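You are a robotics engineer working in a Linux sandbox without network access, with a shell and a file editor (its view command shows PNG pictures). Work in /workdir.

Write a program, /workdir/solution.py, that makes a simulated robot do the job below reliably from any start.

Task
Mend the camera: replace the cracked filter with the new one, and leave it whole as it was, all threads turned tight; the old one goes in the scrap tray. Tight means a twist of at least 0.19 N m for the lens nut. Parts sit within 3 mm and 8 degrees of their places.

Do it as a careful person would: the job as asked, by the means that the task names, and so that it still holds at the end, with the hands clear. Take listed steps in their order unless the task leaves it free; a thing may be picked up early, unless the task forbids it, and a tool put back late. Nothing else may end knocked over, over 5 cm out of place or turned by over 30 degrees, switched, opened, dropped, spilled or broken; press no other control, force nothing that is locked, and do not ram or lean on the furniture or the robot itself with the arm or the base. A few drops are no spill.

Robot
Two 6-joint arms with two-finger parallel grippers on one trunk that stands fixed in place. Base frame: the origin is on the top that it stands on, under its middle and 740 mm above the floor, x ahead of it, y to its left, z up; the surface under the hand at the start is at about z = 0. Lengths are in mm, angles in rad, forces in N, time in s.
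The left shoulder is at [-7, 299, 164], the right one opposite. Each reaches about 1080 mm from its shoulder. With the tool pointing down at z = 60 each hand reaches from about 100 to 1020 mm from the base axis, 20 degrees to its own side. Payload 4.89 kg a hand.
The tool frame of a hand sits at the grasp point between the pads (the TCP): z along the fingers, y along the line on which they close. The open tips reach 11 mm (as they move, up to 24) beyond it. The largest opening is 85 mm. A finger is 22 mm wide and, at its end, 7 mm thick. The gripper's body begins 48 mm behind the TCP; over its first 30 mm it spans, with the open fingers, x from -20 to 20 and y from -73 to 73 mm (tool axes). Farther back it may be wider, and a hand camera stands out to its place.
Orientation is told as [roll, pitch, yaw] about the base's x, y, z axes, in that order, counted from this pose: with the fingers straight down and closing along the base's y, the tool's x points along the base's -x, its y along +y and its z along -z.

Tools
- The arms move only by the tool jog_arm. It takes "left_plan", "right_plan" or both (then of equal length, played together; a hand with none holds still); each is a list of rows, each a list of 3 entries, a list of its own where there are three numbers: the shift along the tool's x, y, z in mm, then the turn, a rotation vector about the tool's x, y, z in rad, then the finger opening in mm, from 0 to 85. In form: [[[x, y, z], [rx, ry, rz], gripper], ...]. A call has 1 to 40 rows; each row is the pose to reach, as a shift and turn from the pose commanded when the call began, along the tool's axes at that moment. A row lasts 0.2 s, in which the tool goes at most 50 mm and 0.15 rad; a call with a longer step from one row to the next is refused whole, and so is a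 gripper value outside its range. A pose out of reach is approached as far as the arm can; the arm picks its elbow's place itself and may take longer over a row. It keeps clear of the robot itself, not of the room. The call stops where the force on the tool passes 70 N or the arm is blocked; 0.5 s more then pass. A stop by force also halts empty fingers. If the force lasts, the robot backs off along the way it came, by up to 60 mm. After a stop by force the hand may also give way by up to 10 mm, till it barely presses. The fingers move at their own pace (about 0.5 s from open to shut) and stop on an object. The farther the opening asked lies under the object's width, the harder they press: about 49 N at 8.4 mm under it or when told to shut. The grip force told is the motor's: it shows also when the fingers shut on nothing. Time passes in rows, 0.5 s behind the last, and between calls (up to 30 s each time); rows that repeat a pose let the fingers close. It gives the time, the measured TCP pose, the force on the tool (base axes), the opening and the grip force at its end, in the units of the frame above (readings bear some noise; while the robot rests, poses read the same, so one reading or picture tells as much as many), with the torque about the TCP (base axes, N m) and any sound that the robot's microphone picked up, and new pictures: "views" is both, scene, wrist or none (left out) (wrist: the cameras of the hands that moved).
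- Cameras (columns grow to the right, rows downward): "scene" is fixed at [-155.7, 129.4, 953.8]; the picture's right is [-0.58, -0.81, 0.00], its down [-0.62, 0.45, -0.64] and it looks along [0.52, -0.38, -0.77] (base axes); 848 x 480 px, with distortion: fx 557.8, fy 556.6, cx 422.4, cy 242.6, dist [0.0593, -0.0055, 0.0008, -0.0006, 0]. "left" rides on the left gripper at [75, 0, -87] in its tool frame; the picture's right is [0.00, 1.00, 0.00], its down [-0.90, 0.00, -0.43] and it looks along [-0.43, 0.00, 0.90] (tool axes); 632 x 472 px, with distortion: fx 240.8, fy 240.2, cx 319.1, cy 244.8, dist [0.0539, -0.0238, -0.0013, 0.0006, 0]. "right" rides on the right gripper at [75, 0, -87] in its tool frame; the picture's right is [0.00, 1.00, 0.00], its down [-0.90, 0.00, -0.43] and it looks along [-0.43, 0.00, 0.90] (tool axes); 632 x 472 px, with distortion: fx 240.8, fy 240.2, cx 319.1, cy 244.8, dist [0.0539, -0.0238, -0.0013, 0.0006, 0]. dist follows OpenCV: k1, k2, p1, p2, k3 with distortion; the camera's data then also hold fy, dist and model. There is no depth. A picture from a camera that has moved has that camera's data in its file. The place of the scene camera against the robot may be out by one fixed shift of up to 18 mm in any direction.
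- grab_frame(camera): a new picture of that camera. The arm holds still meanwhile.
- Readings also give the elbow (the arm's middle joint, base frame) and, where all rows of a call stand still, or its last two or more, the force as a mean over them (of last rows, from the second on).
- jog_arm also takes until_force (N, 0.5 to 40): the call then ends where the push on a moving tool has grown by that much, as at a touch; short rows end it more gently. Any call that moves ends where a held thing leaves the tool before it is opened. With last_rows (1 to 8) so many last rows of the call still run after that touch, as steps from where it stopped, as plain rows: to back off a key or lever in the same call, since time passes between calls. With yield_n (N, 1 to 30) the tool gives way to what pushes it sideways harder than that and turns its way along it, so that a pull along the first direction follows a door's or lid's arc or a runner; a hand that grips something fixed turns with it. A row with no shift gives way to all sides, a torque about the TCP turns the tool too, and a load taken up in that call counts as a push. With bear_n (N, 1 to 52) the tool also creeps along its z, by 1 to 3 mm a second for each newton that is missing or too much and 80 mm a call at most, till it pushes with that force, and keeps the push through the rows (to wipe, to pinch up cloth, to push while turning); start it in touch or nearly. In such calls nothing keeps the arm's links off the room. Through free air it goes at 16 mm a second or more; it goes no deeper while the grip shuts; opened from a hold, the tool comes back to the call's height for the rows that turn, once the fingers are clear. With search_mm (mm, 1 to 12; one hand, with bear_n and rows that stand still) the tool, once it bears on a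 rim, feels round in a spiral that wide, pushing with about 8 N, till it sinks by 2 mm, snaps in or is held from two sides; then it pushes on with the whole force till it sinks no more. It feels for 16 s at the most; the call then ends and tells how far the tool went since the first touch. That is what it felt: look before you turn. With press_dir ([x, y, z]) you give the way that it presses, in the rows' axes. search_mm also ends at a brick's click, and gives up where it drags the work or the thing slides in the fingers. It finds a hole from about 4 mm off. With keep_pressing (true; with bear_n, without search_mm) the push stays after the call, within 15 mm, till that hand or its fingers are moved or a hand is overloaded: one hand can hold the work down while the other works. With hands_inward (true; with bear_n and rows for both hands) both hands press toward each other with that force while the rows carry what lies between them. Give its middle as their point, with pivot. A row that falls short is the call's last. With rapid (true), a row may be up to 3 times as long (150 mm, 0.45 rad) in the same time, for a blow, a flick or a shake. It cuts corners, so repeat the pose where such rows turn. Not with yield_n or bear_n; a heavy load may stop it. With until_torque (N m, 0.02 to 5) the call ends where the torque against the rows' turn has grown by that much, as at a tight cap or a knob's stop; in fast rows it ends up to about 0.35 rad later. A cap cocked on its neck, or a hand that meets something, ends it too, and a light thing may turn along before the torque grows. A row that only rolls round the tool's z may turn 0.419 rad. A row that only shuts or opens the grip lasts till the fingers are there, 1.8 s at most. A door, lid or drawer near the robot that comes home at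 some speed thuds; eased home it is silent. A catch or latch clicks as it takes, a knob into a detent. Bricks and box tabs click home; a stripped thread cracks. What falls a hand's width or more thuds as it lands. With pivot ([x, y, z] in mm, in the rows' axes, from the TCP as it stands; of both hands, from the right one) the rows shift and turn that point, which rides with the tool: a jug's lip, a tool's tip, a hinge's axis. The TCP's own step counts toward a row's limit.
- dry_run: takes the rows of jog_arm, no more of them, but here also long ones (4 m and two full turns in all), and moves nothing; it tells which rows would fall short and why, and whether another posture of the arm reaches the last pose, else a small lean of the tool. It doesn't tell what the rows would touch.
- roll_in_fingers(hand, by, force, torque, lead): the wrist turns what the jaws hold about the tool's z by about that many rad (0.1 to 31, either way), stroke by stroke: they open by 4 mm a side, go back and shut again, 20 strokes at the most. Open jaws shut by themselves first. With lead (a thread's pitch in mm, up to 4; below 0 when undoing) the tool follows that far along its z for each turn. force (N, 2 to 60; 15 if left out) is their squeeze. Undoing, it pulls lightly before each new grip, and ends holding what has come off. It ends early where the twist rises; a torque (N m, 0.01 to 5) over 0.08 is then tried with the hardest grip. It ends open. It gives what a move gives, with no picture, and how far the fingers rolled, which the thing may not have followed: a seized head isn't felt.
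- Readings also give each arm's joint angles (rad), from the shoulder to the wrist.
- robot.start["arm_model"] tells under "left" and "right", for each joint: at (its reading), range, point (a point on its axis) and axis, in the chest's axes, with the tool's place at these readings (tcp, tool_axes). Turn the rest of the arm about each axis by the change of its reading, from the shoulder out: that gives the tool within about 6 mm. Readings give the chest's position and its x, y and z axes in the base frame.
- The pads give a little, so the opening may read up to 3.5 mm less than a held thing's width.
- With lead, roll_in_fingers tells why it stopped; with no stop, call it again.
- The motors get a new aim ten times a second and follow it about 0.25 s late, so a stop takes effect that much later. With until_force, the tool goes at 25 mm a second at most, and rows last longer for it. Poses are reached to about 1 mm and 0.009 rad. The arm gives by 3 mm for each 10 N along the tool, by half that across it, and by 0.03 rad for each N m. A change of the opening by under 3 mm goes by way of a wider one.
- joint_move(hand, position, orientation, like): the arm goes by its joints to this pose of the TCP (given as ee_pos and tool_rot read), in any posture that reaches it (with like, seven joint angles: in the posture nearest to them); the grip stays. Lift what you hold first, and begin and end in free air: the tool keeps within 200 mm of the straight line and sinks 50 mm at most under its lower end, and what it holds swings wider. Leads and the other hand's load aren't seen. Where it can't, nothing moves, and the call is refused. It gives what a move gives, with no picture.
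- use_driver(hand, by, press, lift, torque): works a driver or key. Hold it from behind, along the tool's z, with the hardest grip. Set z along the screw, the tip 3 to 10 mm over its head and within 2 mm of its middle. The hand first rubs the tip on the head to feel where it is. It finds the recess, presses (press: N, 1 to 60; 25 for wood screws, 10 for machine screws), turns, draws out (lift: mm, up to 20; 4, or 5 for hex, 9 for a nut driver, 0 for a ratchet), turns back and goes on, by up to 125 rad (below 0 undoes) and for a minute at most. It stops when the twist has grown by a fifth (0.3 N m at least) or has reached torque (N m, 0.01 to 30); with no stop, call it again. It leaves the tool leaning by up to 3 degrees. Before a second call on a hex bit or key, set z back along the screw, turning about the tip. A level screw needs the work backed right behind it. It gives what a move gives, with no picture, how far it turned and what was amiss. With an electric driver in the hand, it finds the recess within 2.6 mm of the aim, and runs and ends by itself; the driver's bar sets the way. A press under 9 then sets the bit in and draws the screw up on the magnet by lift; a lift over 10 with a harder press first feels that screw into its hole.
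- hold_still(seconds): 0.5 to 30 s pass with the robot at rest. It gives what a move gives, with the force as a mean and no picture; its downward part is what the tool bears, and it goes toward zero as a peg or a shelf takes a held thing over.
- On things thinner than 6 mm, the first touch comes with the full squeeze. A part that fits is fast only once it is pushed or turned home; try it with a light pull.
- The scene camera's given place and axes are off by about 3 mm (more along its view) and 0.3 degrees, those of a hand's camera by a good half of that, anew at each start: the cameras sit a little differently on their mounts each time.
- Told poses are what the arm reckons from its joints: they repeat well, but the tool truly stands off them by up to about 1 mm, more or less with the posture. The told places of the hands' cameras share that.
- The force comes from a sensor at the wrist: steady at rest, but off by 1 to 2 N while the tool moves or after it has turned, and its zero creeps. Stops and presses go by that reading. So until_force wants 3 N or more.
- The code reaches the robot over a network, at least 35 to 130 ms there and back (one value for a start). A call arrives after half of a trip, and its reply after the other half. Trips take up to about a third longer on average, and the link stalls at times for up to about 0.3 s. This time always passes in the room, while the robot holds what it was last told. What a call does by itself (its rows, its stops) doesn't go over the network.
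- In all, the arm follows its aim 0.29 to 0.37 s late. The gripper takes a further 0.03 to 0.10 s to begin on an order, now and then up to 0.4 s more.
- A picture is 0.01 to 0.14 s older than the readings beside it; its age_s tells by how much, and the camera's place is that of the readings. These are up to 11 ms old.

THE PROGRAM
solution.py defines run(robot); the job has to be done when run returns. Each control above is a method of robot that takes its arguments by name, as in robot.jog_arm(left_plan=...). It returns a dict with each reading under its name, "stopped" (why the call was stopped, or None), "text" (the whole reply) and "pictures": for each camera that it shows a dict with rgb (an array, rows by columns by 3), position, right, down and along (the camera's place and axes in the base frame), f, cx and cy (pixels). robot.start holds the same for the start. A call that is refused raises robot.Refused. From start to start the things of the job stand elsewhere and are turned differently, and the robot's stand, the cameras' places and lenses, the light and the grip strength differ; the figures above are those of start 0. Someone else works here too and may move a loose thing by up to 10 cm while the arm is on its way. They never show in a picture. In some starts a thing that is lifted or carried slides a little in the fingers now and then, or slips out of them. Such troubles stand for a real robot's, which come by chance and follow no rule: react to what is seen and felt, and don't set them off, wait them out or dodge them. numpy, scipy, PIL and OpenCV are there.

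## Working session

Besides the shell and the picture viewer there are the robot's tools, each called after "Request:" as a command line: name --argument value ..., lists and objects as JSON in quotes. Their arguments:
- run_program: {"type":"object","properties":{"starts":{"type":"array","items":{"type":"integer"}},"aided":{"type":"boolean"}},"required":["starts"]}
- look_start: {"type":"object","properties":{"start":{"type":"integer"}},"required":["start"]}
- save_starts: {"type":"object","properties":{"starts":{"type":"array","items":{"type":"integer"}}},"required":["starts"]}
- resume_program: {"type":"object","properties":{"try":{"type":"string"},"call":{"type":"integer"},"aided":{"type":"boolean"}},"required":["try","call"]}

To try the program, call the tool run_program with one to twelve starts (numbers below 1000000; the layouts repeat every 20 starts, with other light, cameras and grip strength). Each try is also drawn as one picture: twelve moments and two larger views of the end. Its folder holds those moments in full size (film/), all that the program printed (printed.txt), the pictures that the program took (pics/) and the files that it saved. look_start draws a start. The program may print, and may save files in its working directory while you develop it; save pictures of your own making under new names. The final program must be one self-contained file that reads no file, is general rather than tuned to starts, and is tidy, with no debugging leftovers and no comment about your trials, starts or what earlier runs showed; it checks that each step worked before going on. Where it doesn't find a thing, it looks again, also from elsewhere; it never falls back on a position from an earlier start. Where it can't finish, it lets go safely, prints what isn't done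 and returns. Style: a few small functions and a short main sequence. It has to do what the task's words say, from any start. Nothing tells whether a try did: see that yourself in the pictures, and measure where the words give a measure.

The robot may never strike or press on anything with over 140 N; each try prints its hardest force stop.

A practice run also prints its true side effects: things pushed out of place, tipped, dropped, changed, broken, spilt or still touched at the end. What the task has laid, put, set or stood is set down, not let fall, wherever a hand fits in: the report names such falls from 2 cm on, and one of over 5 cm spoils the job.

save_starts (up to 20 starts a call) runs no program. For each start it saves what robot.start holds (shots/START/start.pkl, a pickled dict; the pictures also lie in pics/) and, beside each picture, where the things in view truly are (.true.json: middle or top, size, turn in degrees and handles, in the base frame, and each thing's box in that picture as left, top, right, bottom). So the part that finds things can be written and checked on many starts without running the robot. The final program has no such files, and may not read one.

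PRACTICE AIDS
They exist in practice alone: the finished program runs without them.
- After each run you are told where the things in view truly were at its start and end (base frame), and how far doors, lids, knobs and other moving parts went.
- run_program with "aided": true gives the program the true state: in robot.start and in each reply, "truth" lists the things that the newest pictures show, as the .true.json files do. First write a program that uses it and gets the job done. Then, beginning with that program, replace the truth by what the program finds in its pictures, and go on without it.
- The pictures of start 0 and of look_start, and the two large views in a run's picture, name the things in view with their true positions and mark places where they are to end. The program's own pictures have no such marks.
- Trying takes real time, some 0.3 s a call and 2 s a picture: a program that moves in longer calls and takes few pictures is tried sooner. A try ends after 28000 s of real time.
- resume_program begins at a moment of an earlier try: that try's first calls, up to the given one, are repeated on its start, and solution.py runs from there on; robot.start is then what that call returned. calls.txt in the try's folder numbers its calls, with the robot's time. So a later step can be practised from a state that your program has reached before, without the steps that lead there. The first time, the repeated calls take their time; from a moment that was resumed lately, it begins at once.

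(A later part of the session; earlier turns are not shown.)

```bash
cd /workdir && ls && cat mk.sh && cat src/p0_head.py src/p1_vision.py
```

```text
__pycache__
dev
dump.py
mk.sh
pics
runs
shots
solution.py
src
src_old
start0
#!/bin/bash
cd /workdir; cat src/p0_head.py src/p1_vision.py src/p2_hand.py src/p3_job.py "$@" > solution.py; python3 -m py_compile solution.py && wc -l solution.py
"""Mend the camera: swap its cracked filter for the new one and screw it together again.

Lengths are in mm and angles in rad, in the robot's base frame. A pose is [x, y, z, yaw];
that of a part is told at the middle of its foot.
"""
from dataclasses import dataclass
from itertools import product

import cv2
import numpy as np
from scipy import ndimage
from scipy.optimize import least_squares
from scipy.spatial.transform import Rotation

# The things of the job; the long side of each lies along its own y.
FOOT_SIZE, BODY_SIZE, STUD_SIZE = (100, 190, 8), (66, 146, 58), (12, 12, 94)
NUT_SIZE, FILTER_SIZE = (26, 26, 15), (34, 34, 14)
PLATE_SIZE, BARREL_SIZE = (52, 138, 21), (36, 36, 59)
BORE_RADIUS, NUT_FACE_RADIUS, GLASS_RADIUS = 3.2, 12.6, 13.2
STUD_OFFSET, FILTER_Z, BLOCK_Z, NUT_Z = 56, 58, 59, 80
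THREAD_LENGTH, THREAD_PITCH = 6, 1.0
TRAY_SIZE, TRAY_WALL = (90, 110, 22), 4
LEAFLET_WIDTH, LEAFLET_LENGTH, LEAFLET_LEAN = 420, 297, np.radians(27)

# Twists in N m; the job asks for 0.19.
TIGHTENING_TWIST, PROOF_TWIST, UNDOING_TWIST = 0.3, 0.26, 0.8

# The robot: its trunk as (place, size), and each arm's way to where it waits.
TRUNK = [((-15, 0), (170, 100, 135)), ((-40, 0), (110, 40, 900))]
SHOULDER_SIZE, SHOULDER_KEEP_OFF = (136, 136, 240), 225
WAY_ASIDE = {
    "left": [(370, 330, 390, 0), (380, 560, 390, 0.5), (230, 760, 380, 1.2)],
    "right": [(370, -330, 390, 0), (380, -560, 390, -0.5), (230, -760, 380, -1.2), (-150, -850, 380, -2.1)],
}
TOOL_DOWN = np.diag([-1.0, 1.0, -1.0])
HIGH_Z, DETOUR_X = 390, 190
EASY_YAW = -1.2  # about the middle of the left wrist's range at the camera
APPROACH_GAP, RELEASE_GAP, SQUEEZE = 14, 10, 8.5


class Trouble(Exception):
    """A step has not worked."""


class WrongHand(Trouble):
    """A step needs the other hand."""


# ---------------------------------------------------------------- geometry

def wrap(angle, period=2 * np.pi):
    return (angle + period / 2) % period - period / 2


def turn(yaw, pitch=0.0):
    return Rotation.from_euler("yz", [pitch, yaw]).as_matrix()


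def apart(a, b):
    """Distance between two places as seen from above."""
    return float(np.hypot(a[0] - b[0], a[1] - b[1]))


def shifted(pose, by):
    """The pose shifted along its own axes."""
    return np.r_[pose[:3] + turn(pose[3]) @ by, pose[3]]


def raised(pose, by):
    return shifted(pose, [0, 0, by])


def at_height(pose, z):
    return raised(pose, z - pose[2])


def level_grid(centre, z, reach, step):
    """Points of a level square round a place; rows run along x and columns along y."""
    steps = np.arange(-int(reach / step), int(reach / step) + 1) * step
    x, y = np.meshgrid(centre[0] + steps, centre[1] + steps, indexing="ij")
    return np.stack([x, y, np.full(x.shape, float(z))], -1)


@dataclass
class Box:
    centre: np.ndarray
    axes: np.ndarray
    half: np.ndarray

    @staticmethod
    def standing(pose, size):
        return Box(raised(pose, size[2] / 2)[:3], turn(pose[3]), np.array(size) / 2)

    def distance(self, points):
        """Signed distance of points from the box."""
        over = np.abs((points - self.centre) @ self.axes) - self.half
        return np.linalg.norm(np.maximum(over, 0), axis=-1) + np.minimum(over.max(-1), 0)

    def entry(self, start, end):
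        """The share of a straight way that lies before the box; 1 if the way is free."""
        along = (end - start) @ self.axes + 1e-9
        into, out = np.sort(((self.centre - start) @ self.axes + [self.half, -self.half]) / along, axis=0)
        return into.max() if 0 < into.max() < min(out.min(), 1) else 1.0


# ---------------------------------------------------------------- seeing

class View:
    """A hand camera's picture with its geometry, and the cues that the finders use."""

    def __init__(self, picture, tcp, tool_axes, opening, mount):
        self.lens, self.tcp, self.tool_axes, self.opening = picture, tcp, tool_axes, opening
        self.remount(mount)
        rgb = cv2.GaussianBlur(np.asarray(picture["rgb"], np.float32), (0, 0), 0.7) + 6
        white = np.median(rgb[rgb.min(2) >= np.percentile(rgb.min(2), 70)], axis=0)
        red, green, blue = np.moveaxis(rgb / white, 2, 0)
        self.grey = (red + green + blue) / 3
        self.teal = np.maximum(green - red - np.abs(green - blue), 0)
        self.red = (red - np.maximum(green, blue)) / self.grey
        self.blue = (blue - np.maximum(red, green)) / self.grey

    def remount(self, mount):
        """Place the camera by its position and rotation vector in the tool's frame."""
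        self.eye = self.tcp + self.tool_axes @ mount[:3]
        self.axes = self.tool_axes @ Rotation.from_rotvec(mount[3:]).as_matrix()

    def pixels(self, points):
        x, y, z = np.moveaxis((points - self.eye) @ self.axes, -1, 0)
        x, y = x / np.maximum(z, 5), y / np.maximum(z, 5)
        k1, k2, p1, p2, k3 = self.lens["dist"]
        r2 = np.minimum(x * x + y * y, 3)
        gain = 1 + r2 * (k1 + r2 * (k2 + r2 * k3)) + np.clip(2 * (p1 * y + p2 * x), -0.1, 0.1)
        return np.stack([self.lens["cx"] + self.lens["f"] * (x * gain + p2 * r2),
                         self.lens["cy"] + self.lens["fy"] * (y * gain + p1 * r2)], -1)

    def rays(self, pixels):
        lens = self.lens
        matrix = np.array([[lens["f"], 0, lens["cx"]], [0, lens["fy"], lens["cy"]], [0, 0, 1]])
        flat = cv2.undistortPoints(pixels, matrix, np.array(lens["dist"], float))
        return np.c_[flat[:, 0], np.ones(len(flat))] @ self.axes.T

    def pixel_size(self, pose):
        return np.linalg.norm(pose[:3] - self.eye) / self.lens["f"]

    def sample(self, cue, points):
        """The cue's values at a two-dimensional array of points."""
        where = self.pixels(points).astype(np.float32)
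        return cv2.remap(cue, where, None, cv2.INTER_LINEAR, borderMode=cv2.BORDER_REPLICATE)

    def shows(self, points):
        """Which points lie in the picture, ahead of the fingers or between them."""
        gap = [[13, -self.opening / 2, 22], [13, self.opening / 2, 22], [20, 0, -40]]
        (left, tips), (right, _), (_, palm) = self.pixels(self.tcp + gap @ self.tool_axes.T).astype(int)
        mask = np.zeros_like(self.grey)
        mask[2:tips, 2:-2] = mask[tips:palm, left:right] = 1
        return self.sample(mask, points) > 0.99


@dataclass
class Outline:
    """Edge points of a part, with outward normals and the cue that changes across them."""
    points: np.ndarray
    normals: np.ndarray
    cue: str
    rises: int  # 1 if the cue rises outward, -1 if it falls, 0 if it may do either
    far_side_only: bool = False

    @staticmethod
    def circle(radius, z, cue, rises):
        angles = np.linspace(0, 2 * np.pi, 60, endpoint=False)
        normals = np.c_[np.cos(angles), np.sin(angles), 0 * angles]
        return Outline(normals * radius + [0, 0, z], normals, cue, rises)

    @staticmethod
    def dark_ends(size):
        x, y, z = size[0] / 2, size[1] / 2, size[2]
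        sides = [[s * x, t, z, s, 0, 0] for s in (1, -1) for t in np.arange(2 - y, y - 1) if abs(t) > y - 18]
        ends = [[t, s * y, z, 0, s, 0] for s in (1, -1) for t in np.arange(3 - x, x - 2, 2)]
        return Outline(*np.hsplit(np.array(sides + ends), 2), "grey", 1, far_side_only=True)

    def offsets(self, view, pose, reach):
        """How far out each edge point really shows, how clearly, and how the pose would move it."""
        arms, normals = self.points @ turn(pose[3]).T, self.normals @ turn(pose[3]).T
        sights = pose[:3] + arms - view.eye
        away = np.sum(sights * normals, 1)
        steps = np.arange(-reach, reach, view.pixel_size(pose) / 5)
        profiles = view.sample(getattr(view, self.cue), pose[:3] + arms[:, None] + steps[:, None] * normals[:, None])
        if self.cue == "grey":
            profiles /= profiles.mean(1, keepdims=True)
        slopes = 5 * ndimage.gaussian_filter1d(profiles, 3, axis=1, order=1, mode="nearest")
        slopes = slopes * self.rises if self.rises else np.abs(slopes)
        clearness = np.clip(slopes.max(1) / 0.022, 0, 1) ** 2
        effect = np.c_[normals[:, :2], -away / sights[:, 2], np.cross(arms, normals)[:, 2]]
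        used = (away > 0) | (not self.far_side_only)
        return steps[slopes.argmax(1)][used], clearness[used], effect[used]

    def fit(self, view, pose, reach, free=(1, 1, 0, 1)):
        """Lay the outline on the picture's edges. Gives the pose, and the share of it that fits."""
        pose, pixel = np.array(pose, float), view.pixel_size(pose)
        stiffness = np.diag(np.where(free, 0.01, 1e12))
        for tolerance in np.geomspace(reach, 0.8 * pixel, 6):
            offsets, clearness, effect = self.offsets(view, pose, tolerance + 2 * pixel)
            weighted = effect.T * clearness / (1 + (offsets / tolerance) ** 2) ** 2
            change = np.linalg.solve(weighted @ effect + stiffness, weighted @ offsets)
            pose += change
        return pose, np.mean(clearness * (np.abs(offsets - effect @ change) < 0.3 + 0.6 * pixel))


BORE = Outline.circle(BORE_RADIUS, NUT_SIZE[2], "grey", 1)
NUT_FACE = Outline.circle(NUT_FACE_RADIUS, NUT_SIZE[2], "grey", 0)
GLASS = Outline.circle(GLASS_RADIUS, FILTER_SIZE[2], "teal", -1)
PLATE = Outline.dark_ends(PLATE_SIZE)


def ring(inner, outer):
    radius = np.linalg.norm(level_grid((0, 0), 0, outer, 1), axis=-1)
    return ((radius >= inner) & (radius <= outer)).astype(np.uint8)


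def mean_under(image, mask):
    return cv2.filter2D(image, -1, mask / mask.sum())


def peaks(score, grid, least, spacing):
    """Points of the grid where the score has a high enough peak, the best first."""
    tops = (score == ndimage.maximum_filter(score, spacing)) & (score > least)
    return grid[tops][np.argsort(-score[tops])][:20]


def find_nuts(view, around, reach):
    """Nuts with their foot as high as `around`: a dark bore in an even face."""
    grid = level_grid(around, around[2] + NUT_SIZE[2], reach + 12, 1.0)
    grey = view.sample(view.grey, grid)
    score = 1 - mean_under(cv2.erode(grey, None), ring(0, 3.5)) / cv2.erode(cv2.blur(grey, (3, 3)), ring(6, 9))
    fits = [BORE.fit(view, [x, y, around[2], 0], 1.2) for x, y, _ in peaks(score * view.shows(grid), grid, 0.1, 9)]
    return [pose for pose, share in fits if share > 0.7]


def find_filters(view, around, reach):
    """Filters with their foot as high as `around`: a teal disc of the right size."""
    grid = level_grid(around, around[2] + FILTER_SIZE[2], reach + 20, 2.0)
    teal = np.minimum(view.sample(view.teal, grid), 0.3)
    score = mean_under(teal, ring(0, 6.5)) - 2 * mean_under(teal, ring(8.5, 10))
    fits = [GLASS.fit(view, [x, y, around[2], 0], 3) for x, y, _ in peaks(score * view.shows(grid), grid, 0.07, 13)]
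    return [pose for pose, share in fits if share > 0.55]


def is_cracked(view, pose):
    """Whether thin, pale lines stand out of a filter's glass."""
    grey = view.sample(view.grey, level_grid(pose, pose[2] + FILTER_SIZE[2], 10, 0.5))
    lines = cv2.morphologyEx(grey, cv2.MORPH_TOPHAT, ring(0, 4)) / grey
    return np.percentile(lines[ring(0, 20) > 0], 90) > 0.09


def find_dark_oblongs(view, around, reach, size):
    """Rough poses of dark boxes on a lighter ground, the best first."""
    grid, kernel = level_grid(around, around[2] + size[2], reach + 90, 3.0), level_grid((0, 0), 1, 105, 3.0)
    grey, shown = view.sample(view.grey, grid), view.shows(grid)
    ground = cv2.blur(cv2.morphologyEx(grey, cv2.MORPH_CLOSE, np.ones((41, 41), np.uint8)), (21, 21))
    dark = np.clip(3.2 - 4 * grey / ground, 0, 1)
    yaws, scores = np.radians(np.arange(-90, 90, 5)), []
    for yaw in yaws:
        outside = Box.standing([0, 0, 0, yaw], size).distance(kernel)
        scores.append(mean_under(dark * shown, outside < 0) - mean_under(dark, (outside > 5) & (outside < 22)))
    grid[..., 2] = yaws[np.argmax(scores, 0)]
    return [np.array([x, y, around[2], yaw]) for x, y, yaw in peaks(np.max(scores, 0), grid, 0.3, 25)]


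def find_blocks(view, around, reach):
    """Lens blocks with their foot as high as `around`, by the outline of the plate."""
    rough = [PLATE.fit(view, pose, 10)[0] for pose in find_dark_oblongs(view, around, reach, PLATE_SIZE)]
    fits = [PLATE.fit(view, pose, 3) for pose in [around] + rough]
    return [np.r_[pose[:3], around[3] + wrap(pose[3] - around[3], np.pi)] for pose, share in fits if share > 0.7]


def find_trays(view, around, reach):
    """The red tray, if all of it is in view."""
    grid = level_grid(around, around[2] + TRAY_SIZE[2] - TRAY_WALL, reach + 80, 2.0)
    red = ndimage.binary_opening((view.sample(view.red, grid) > 0.3) & view.shows(grid), iterations=2)
    labels, count = ndimage.label(red)
    frames = [cv2.minAreaRect(grid[labels == label + 1][:, :2].astype(np.float32)) for label in range(count)]
    return [np.array([x, y, around[2], np.radians(angle + 90 * (a > b))])
            for (x, y), (a, b), angle in frames if np.abs(np.sort([a, b]) - TRAY_SIZE[:2]).max() < 16]


def find_cameras(view, around, reach):
    """Rough poses of the whole camera: a dark box with blue sides."""
    return [pose for pose in find_dark_oblongs(view, around, reach, BODY_SIZE)
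            if np.mean(view.sample(view.blue, level_grid(pose, BODY_SIZE[2], 80, 2.0)) > 0.2) > 0.02]


def matched_points(first, second):
    """Points in space of the corners that show in two views taken a little apart."""
    images = [np.clip(view.grey * 160, 0, 255).astype(np.uint8) for view in (first, second)]
    corners = cv2.goodFeaturesToTrack(images[0], 700, 0.01, 4)
    moved, tracked, _ = cv2.calcOpticalFlowPyrLK(*images, corners, None, winSize=(13, 13), maxLevel=4)
    a, b = first.rays(corners), second.rays(moved)
    across, base = np.cross(a, b), second.eye - first.eye
    size = np.maximum(np.linalg.norm(across, axis=1), 1e-6)
    points = first.eye + a * (np.sum(np.cross(base, b) * across, 1) / size ** 2)[:, None]
    return points[(tracked[:, 0] == 1) & (np.abs(across @ base) / size < 2)]


def find_leaflets(views):
    """The leaning leaflet as a box behind its printed face, from a row of views."""
    points = np.vstack([matched_points(a, b) for a, b in zip(views, views[1:]) if apart(a.eye, b.eye) < 100])
    points = points[(points[:, 2] > 15) & (points[:, 2] < LEAFLET_LENGTH)]
    face = []
    for yaw in np.radians(np.arange(-60, 60)):
        local = points @ turn(yaw, LEAFLET_LEAN)
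        near = np.abs(local[:, 0, None] - local[::5, 0]) < 5
        if near.size and near.sum(0).max() > len(face):
            face, axes = local[near[:, near.sum(0).argmax()]], turn(yaw, LEAFLET_LEAN)
    if len(face) < 80:
        return []
    across, depth = np.sort(face[:, 1]), np.median(face[:, 0])
    ends = np.searchsorted(across, across + LEAFLET_WIDTH)
    first = np.argmax(ends - np.arange(len(across)))
    right, left = across[first], across[ends[first] - 1]
    centre = [depth + 27, (left + right) / 2, depth * np.tan(LEAFLET_LEAN) + LEAFLET_LENGTH / 2]
    return [Box(axes @ centre, axes, np.array([30, LEAFLET_WIDTH - (left - right) / 2, LEAFLET_LENGTH / 2]))]


def find_bare_table(views, around):
    """Rows of [x, y, radius]: how far the table is bare round each of many places."""
    grid = level_grid(around, 0, 420, 4.0)
    bare = np.zeros(grid.shape[:2], bool)
    for view in views:
        grey = view.sample(cv2.blur(view.grey, (3, 3)), grid)
        labels, _ = ndimage.label((cv2.dilate(grey, None) < 1.12 * cv2.erode(grey, None)) & view.shows(grid))
        bare |= labels == np.bincount(labels[labels > 0]).argmax()
    grid[..., 2] = 4.0 * ndimage.distance_transform_edt(bare)
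    return grid[::3, ::3].reshape(-1, 3)


def stud_pose(camera, side, z):
    return shifted(camera, [0, side * STUD_OFFSET, z])


def calibrate(views, camera, mount):
    """From turned views of both nuts: where the camera stands and how the hand's own is mounted."""
    seen = [(view, side, view.pixels(raised(NUT_FACE.fit(view, nut, 1.2)[0], NUT_SIZE[2])[:3]))
            for view, side in product(views, (1, -1))
            for nut in find_nuts(view, stud_pose(camera, side, NUT_Z), 10)[:1]]

    def misses(change):
        for view in views:
            view.remount(mount + change[4:])
        pixels = [view.pixels(stud_pose(camera + change[:4], side, NUT_Z + NUT_SIZE[2])[:3]) - pixel
                  for view, side, pixel in seen]
        return np.r_[np.ravel(pixels) / 0.3, change[2] / 0.5, change[4:7] / 3, change[7:] / 0.004]

    best = least_squares(misses, np.zeros(10), x_scale="jac", loss="soft_l1")
    if np.sum(np.abs(best.fun[:2 * len(seen)]) < 3) < 3 * len(views):
        raise Trouble("the nuts do not show where the camera should have them")
    return camera + best.x[:4], mount + best.x[4:]
```

```bash
cd /workdir && cat src/p2_hand.py
```

```text
# ---------------------------------------------------------------- the things and the hands

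@dataclass(eq=False)
class Kind:
    """A sort of thing: its boxes, how it is found, and how wide and how high it is gripped."""
    sizes: tuple
    find: object
    outline: Outline = None
    width: float = 0.0
    grip_z: float = 0.0


NUT = Kind((NUT_SIZE,), find_nuts, BORE, NUT_SIZE[0], 26)
FILTER = Kind((FILTER_SIZE,), find_filters, GLASS, FILTER_SIZE[0], 28.5)
BLOCK = Kind((PLATE_SIZE, BARREL_SIZE), find_blocks, PLATE, BARREL_SIZE[0], 51)
TRAY = Kind(((*TRAY_SIZE[:2], TRAY_WALL),), find_trays)


@dataclass(eq=False)
class Thing:
    kind: Kind
    pose: np.ndarray  # where it was last known to be
    seat: np.ndarray = None  # its place in the camera
    cracked: bool = False

    def boxes(self):
        boxes = [Box.standing(self.pose, size) for size in self.kind.sizes]
        if self.kind is TRAY:
            x, y, z = TRAY_SIZE
            for side in (0.5, -0.5):
                boxes.append(Box.standing(shifted(self.pose, [side * (x - TRAY_WALL), 0, 0]), (TRAY_WALL, y, z)))
                boxes.append(Box.standing(shifted(self.pose, [0, side * (y - TRAY_WALL), 0]), (x, TRAY_WALL, z)))
        return boxes


class Hand:
    """An arm with its gripper and camera, and the thing that it holds."""

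    def __init__(self, robot, side):
        self.robot, self.side, self.reply = robot, side, robot.start
        self.sign = 1 if side == "left" else -1
        self.shoulder = np.add(robot.start["chest position"], robot.start["arm_model"][side]["point"][0])[:2]
        self.opening = 85.0
        self.load, self.hang = None, None  # what is held, and its pose as seen from the hand's
        picture = robot.start["pictures"][side]
        axes = self.axes.T @ np.transpose([picture[name] for name in ("right", "down", "along")])
        self.mount = np.r_[(picture["position"] - self.pose[:3]) @ self.axes, Rotation.from_matrix(axes).as_rotvec()]

    def reads(self, name):
        return self.reply[f"{self.side}_{name}"]

    @property
    def axes(self):
        return Rotation.from_euler("xyz", self.reads("tool_rot")).as_matrix() @ TOOL_DOWN

    @property
    def pose(self):
        """The tool's pose, with a yaw that counts whole turns of the wrist."""
        joints = self.reads("joint angles")
        wound = self.sign * (joints[-1] - joints[0])
        return np.r_[self.reads("ee_pos"), wound + wrap(self.reads("tool_rot")[2] - wound)]

    def row(self, pose):
        spin = Rotation.from_matrix(self.axes.T @ turn(pose[3]) @ TOOL_DOWN).as_rotvec()
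        if spin[2] * (pose[3] - self.pose[3]) > 1:
            spin *= 1 - 2 * np.pi / np.linalg.norm(spin)
        return [((pose[:3] - self.pose[:3]) @ self.axes).tolist(), spin.tolist(), float(self.opening)]

    def reaches(self, way):
        plan = {f"{self.side}_plan": [self.row(pose) for pose in way]}
        return "every row is in reach" in self.robot.dry_run(**plan)["text"]

    def jog(self, rows, **options):
        self.reply = self.robot.jog_arm(**{f"{self.side}_plan": rows}, **options)
        if self.load:
            self.load.pose = shifted(self.pose, self.hang[:3]) + [0, 0, 0, self.hang[3]]
            if self.reads("gripper_width") < self.load.kind.width - 6:
                self.load = None
                raise Trouble("it slipped out of the fingers")

    def stay(self, rows=1, **options):
        self.jog([[[0, 0, 0], [0, 0, 0], float(self.opening)]] * rows, **options)

    def head_for(self, goal, step=45.0, **options):
        """Move in a straight line, as far as the call goes."""
        way = np.abs(goal - self.pose)
        count = 1 + int(max(min(np.linalg.norm(way[:3]) / step, 38), way[3] / 0.14))
        rows = [self.row(pose) for pose in np.linspace(self.pose, goal, count + 1)[1:]]
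        self.jog(rows + rows[-1:], **options)

    def go(self, goal, within=5.0, **options):
        """Move in a straight line, and make sure of arriving."""
        for _ in range(3):
            self.head_for(goal, **options)
            miss = np.linalg.norm((goal - self.pose) * [1, 1, 1, STUD_OFFSET])
            if miss < within or self.reply["stopped"]:
                break
        if miss > 5:
            raise Trouble("the hand was stopped on its way")

    def creep(self, goal, **options):
        self.go(goal, step=5.0, until_force=9, **options)

    def look(self):
        self.stay(views="wrist")
        return View(self.reply["pictures"][self.side], self.pose[:3], self.axes, self.reads("gripper_width"), self.mount)

    def set_fingers(self, opening):
        self.opening = opening
        self.stay()

    def hold(self, thing):
        """Shut the fingers on a thing, check its width, and note how it hangs."""
        self.set_fingers(thing.kind.width - SQUEEZE)
        if abs(self.reads("gripper_width") - thing.kind.width) > 3.5:
            self.set_fingers(thing.kind.width + APPROACH_GAP)
            raise Trouble("it is not between the fingers")
        self.load = thing
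        self.note_hang(thing.pose)

    def note_hang(self, load_pose):
        offset = load_pose - self.pose
        askew = wrap(offset[3] + EASY_YAW) - EASY_YAW if self.load.kind is BLOCK else 0
        self.hang = np.r_[offset[:3] @ turn(self.pose[3]), askew]

    def note_slide(self):
        """See how far the load has slid down in the fingers. Tells whether it still hangs true."""
        view, outline = self.look(), self.load.kind.outline
        fits = [outline.fit(view, raised(self.load.pose, -drop), 1.5, free=(0, 0, 1, 0)) for drop in range(0, 16, 3)]
        pose, share = max(fits, key=lambda fit: fit[1])
        if share > 0.45:
            self.note_hang(pose)
        return share > 0.45

    def pose_for(self, load_pose):
        """The hand's pose that puts its load at the given one; the fingers keep a load midway."""
        return shifted(load_pose - [0, 0, 0, self.hang[3]], self.hang[:3] * [-1, 0, -1])

    def release(self):
        width, self.load = self.load.kind.width, None
        self.set_fingers(width + RELEASE_GAP)

    def roll(self, sense, force, torque):
        """Turn a nut along its thread, on (1) or off (-1). Tells whether that came to an end."""
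        self.reply = self.robot.roll_in_fingers(
            hand=self.side, by=31 * sense, lead=THREAD_PITCH * sense, force=force, torque=torque)
        return bool(self.reply["stopped"])

    def spheres(self, poses):
        """Centres and radii of spheres that cover hand, load and wrist, at each of the poses."""
        gap = (self.load.kind.width + APPROACH_GAP if self.load else self.opening) / 2
        finger = [(x, gap + 4, z, 6) for x in (-6, 6) for z in (-17, -6)]
        finger += [(0, gap + 8, 10, 12), (0, gap + 18, 32, 17), (0, gap + 25, 55, 19), (0, 54, 72, 21)]
        balls = [(x, side * y, z, radius) for x, y, z, radius in finger for side in (1, -1)]
        balls += [(0, 0, 70, 28), (0, 0, 110, 42), (0, 0, 170, 48), (0, 0, 242, 60),
                  (-80, 0, 100, 23), (-55, 0, 112, 18), (45, 0, 98, 26)]
        if self.load:
            width, length, _ = self.load.kind.sizes[0]
            balls += [(*shifted(self.hang, [0, end * (length - width), 12])[:3], 0.6 * width) for end in (-0.5, 0, 0.5)]
        x, y, z, radii = np.transpose(balls)
        place = poses[:, :1] + 1j * poses[:, 1:2]
        arm = place - complex(*self.shoulder)
        heading = np.angle(arm) + self.sign * np.arcsin(127 / np.maximum(np.abs(arm), 127))
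        wrist = np.exp(1j * heading) * (-100 + 1j * self.sign * np.array([0, 70, 140]))
        level = place + np.c_[np.exp(1j * poses[:, 3:]) * (x + 1j * y), wrist]
        return np.stack([level.real, level.imag, poses[:, 2:3] + np.r_[z, 242, 242, 242]], -1), np.r_[radii, 60, 60, 65]


# ---------------------------------------------------------------- finding a way

class Bench:
    """What stands where, and which hand is at work."""

    def __init__(self, robot):
        self.left, self.right = Hand(robot, "left"), Hand(robot, "right")
        self.hand = self.left
        self.fixed = [Box.standing([*place, 0, 0], size) for place, size in TRUNK]
        self.fixed += [Box.standing([*hand.shoulder, 0, 0], SHOULDER_SIZE) for hand in (self.left, self.right)]
        self.camera, self.bare_table, self.things = None, None, {}

    def boxes(self, but=None):
        standing = [thing for thing in self.things.values() if thing not in (but, self.hand.load)]
        return self.fixed + [box for thing in standing for box in thing.boxes()]

    def in_sight(self, view, point, but=None):
        return all(box.entry(view.eye, point[:3]) > 0.97 for box in self.boxes(but))

    def ground(self, place, thing):
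        """The height at which a thing would rest at this place."""
        if thing.seat is not None and apart(place, thing.seat) < 6:
            return thing.seat[2]
        above, below = at_height(place, HIGH_Z)[:3], at_height(place, 0)[:3]
        return HIGH_Z * (1 - min(box.entry(above, below) for box in self.boxes(thing)))

    def room(self, poses, but=None, hand=None):
        """The least gap between a hand and what stands around, at each of the poses."""
        hand = hand or self.hand
        centres, radii = hand.spheres(poses)
        gaps = [(box.distance(centres) - radii).min(-1) for box in self.boxes(but)]
        return np.min(gaps + [np.linalg.norm(poses[:, :2] - hand.shoulder, axis=1) - SHOULDER_KEEP_OFF], axis=0)

    def route(self, goal, but=None):
        """Corners of a way that goes up, across at the lowest free height, and down to the goal."""
        start, tight = self.hand.pose, []
        lowest = max(start[2], goal[2])
        ways = [[start, goal], [start, np.r_[DETOUR_X, start[1:]], np.r_[DETOUR_X, goal[1:]], goal]]
        for z, way in product(np.arange(lowest, max(lowest, 330) + 1, 15), ways):
            corners = [at_height(corner, z) for corner in way]
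            path = np.vstack([np.linspace(a, b, 40) for a, b in zip(corners, corners[1:])])
            tight.append((20 * min(self.room(path, but).min(), 12) - 0.3 * z - 10 * len(way), corners + [goal]))
        return max(tight, key=lambda option: option[0])[1]

    def travel(self, goal):
        for corner in self.route(goal):
            if not np.allclose(corner, self.hand.pose, rtol=0, atol=[2, 2, 4, 0.02]):
                self.hand.go(corner)

    def roomiest(self, poses, but=None, plenty=20):
        """Of poses in order of liking, one that has room and is in reach; None if there is none."""
        room = self.room(np.array(poses), but)
        for index in np.argsort(np.arange(len(poses)) - np.minimum(room, plenty), kind="stable"):
            if room[index] > 0 and self.hand.reaches(self.route(poses[index], but)):
                return poses[index]
        return None

    def turned(self, pose):
        """The pose at each yaw that suits the hand, in twelfths of a turn, the least turned first."""
        twelfth = np.pi / 6
        steps = (0, -1, 1, -2, 2, -3, 3, -4, -5, -6, 4, -7)
        return [np.r_[pose[:3], wrap(pose[3], twelfth) + self.hand.sign * step * twelfth] for step in steps]

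    def free_spot(self):
        """A bare place nearby for the load, with room for this hand and for the left one."""
        hand, (x, _, bare) = self.hand, self.bare_table.T
        table = self.bare_table[(bare > 20) & (x > 70) & (x < self.camera[0] + 170)]
        places, options = table[:, :2], []
        margin = table[:, 2] - hand.load.kind.sizes[0][1] / 4
        for spot in self.turned(np.zeros(4))[:7]:
            poses = hand.pose_for(spot + [0, 0, 0, hand.hang[3]]) + np.c_[places, np.zeros_like(places)]
            room = np.min([self.room(poses, hand=user) for user in {hand, self.left}] + [margin], axis=0)
            score = 10 * np.minimum(room, 40) - np.linalg.norm(places - hand.pose[:2], axis=1) - 20 * abs(spot[3])
            options.append((score.max(), np.r_[places[score.argmax()], 0, spot[3] + hand.hang[3]]))
        return max(options, key=lambda option: option[0])[1]

    def change_hands(self):
        """Send the working arm aside and fetch the other one."""
        leaving, coming = self.hand, self.right if self.hand is self.left else self.left
        self.travel(np.array(WAY_ASIDE[leaving.side][0], float))
        for corner in WAY_ASIDE[leaving.side][1:]:
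            leaving.go(corner)
        self.hand = coming
        for corner in WAY_ASIDE[coming.side][-2::-1]:
            coming.go(corner)
```

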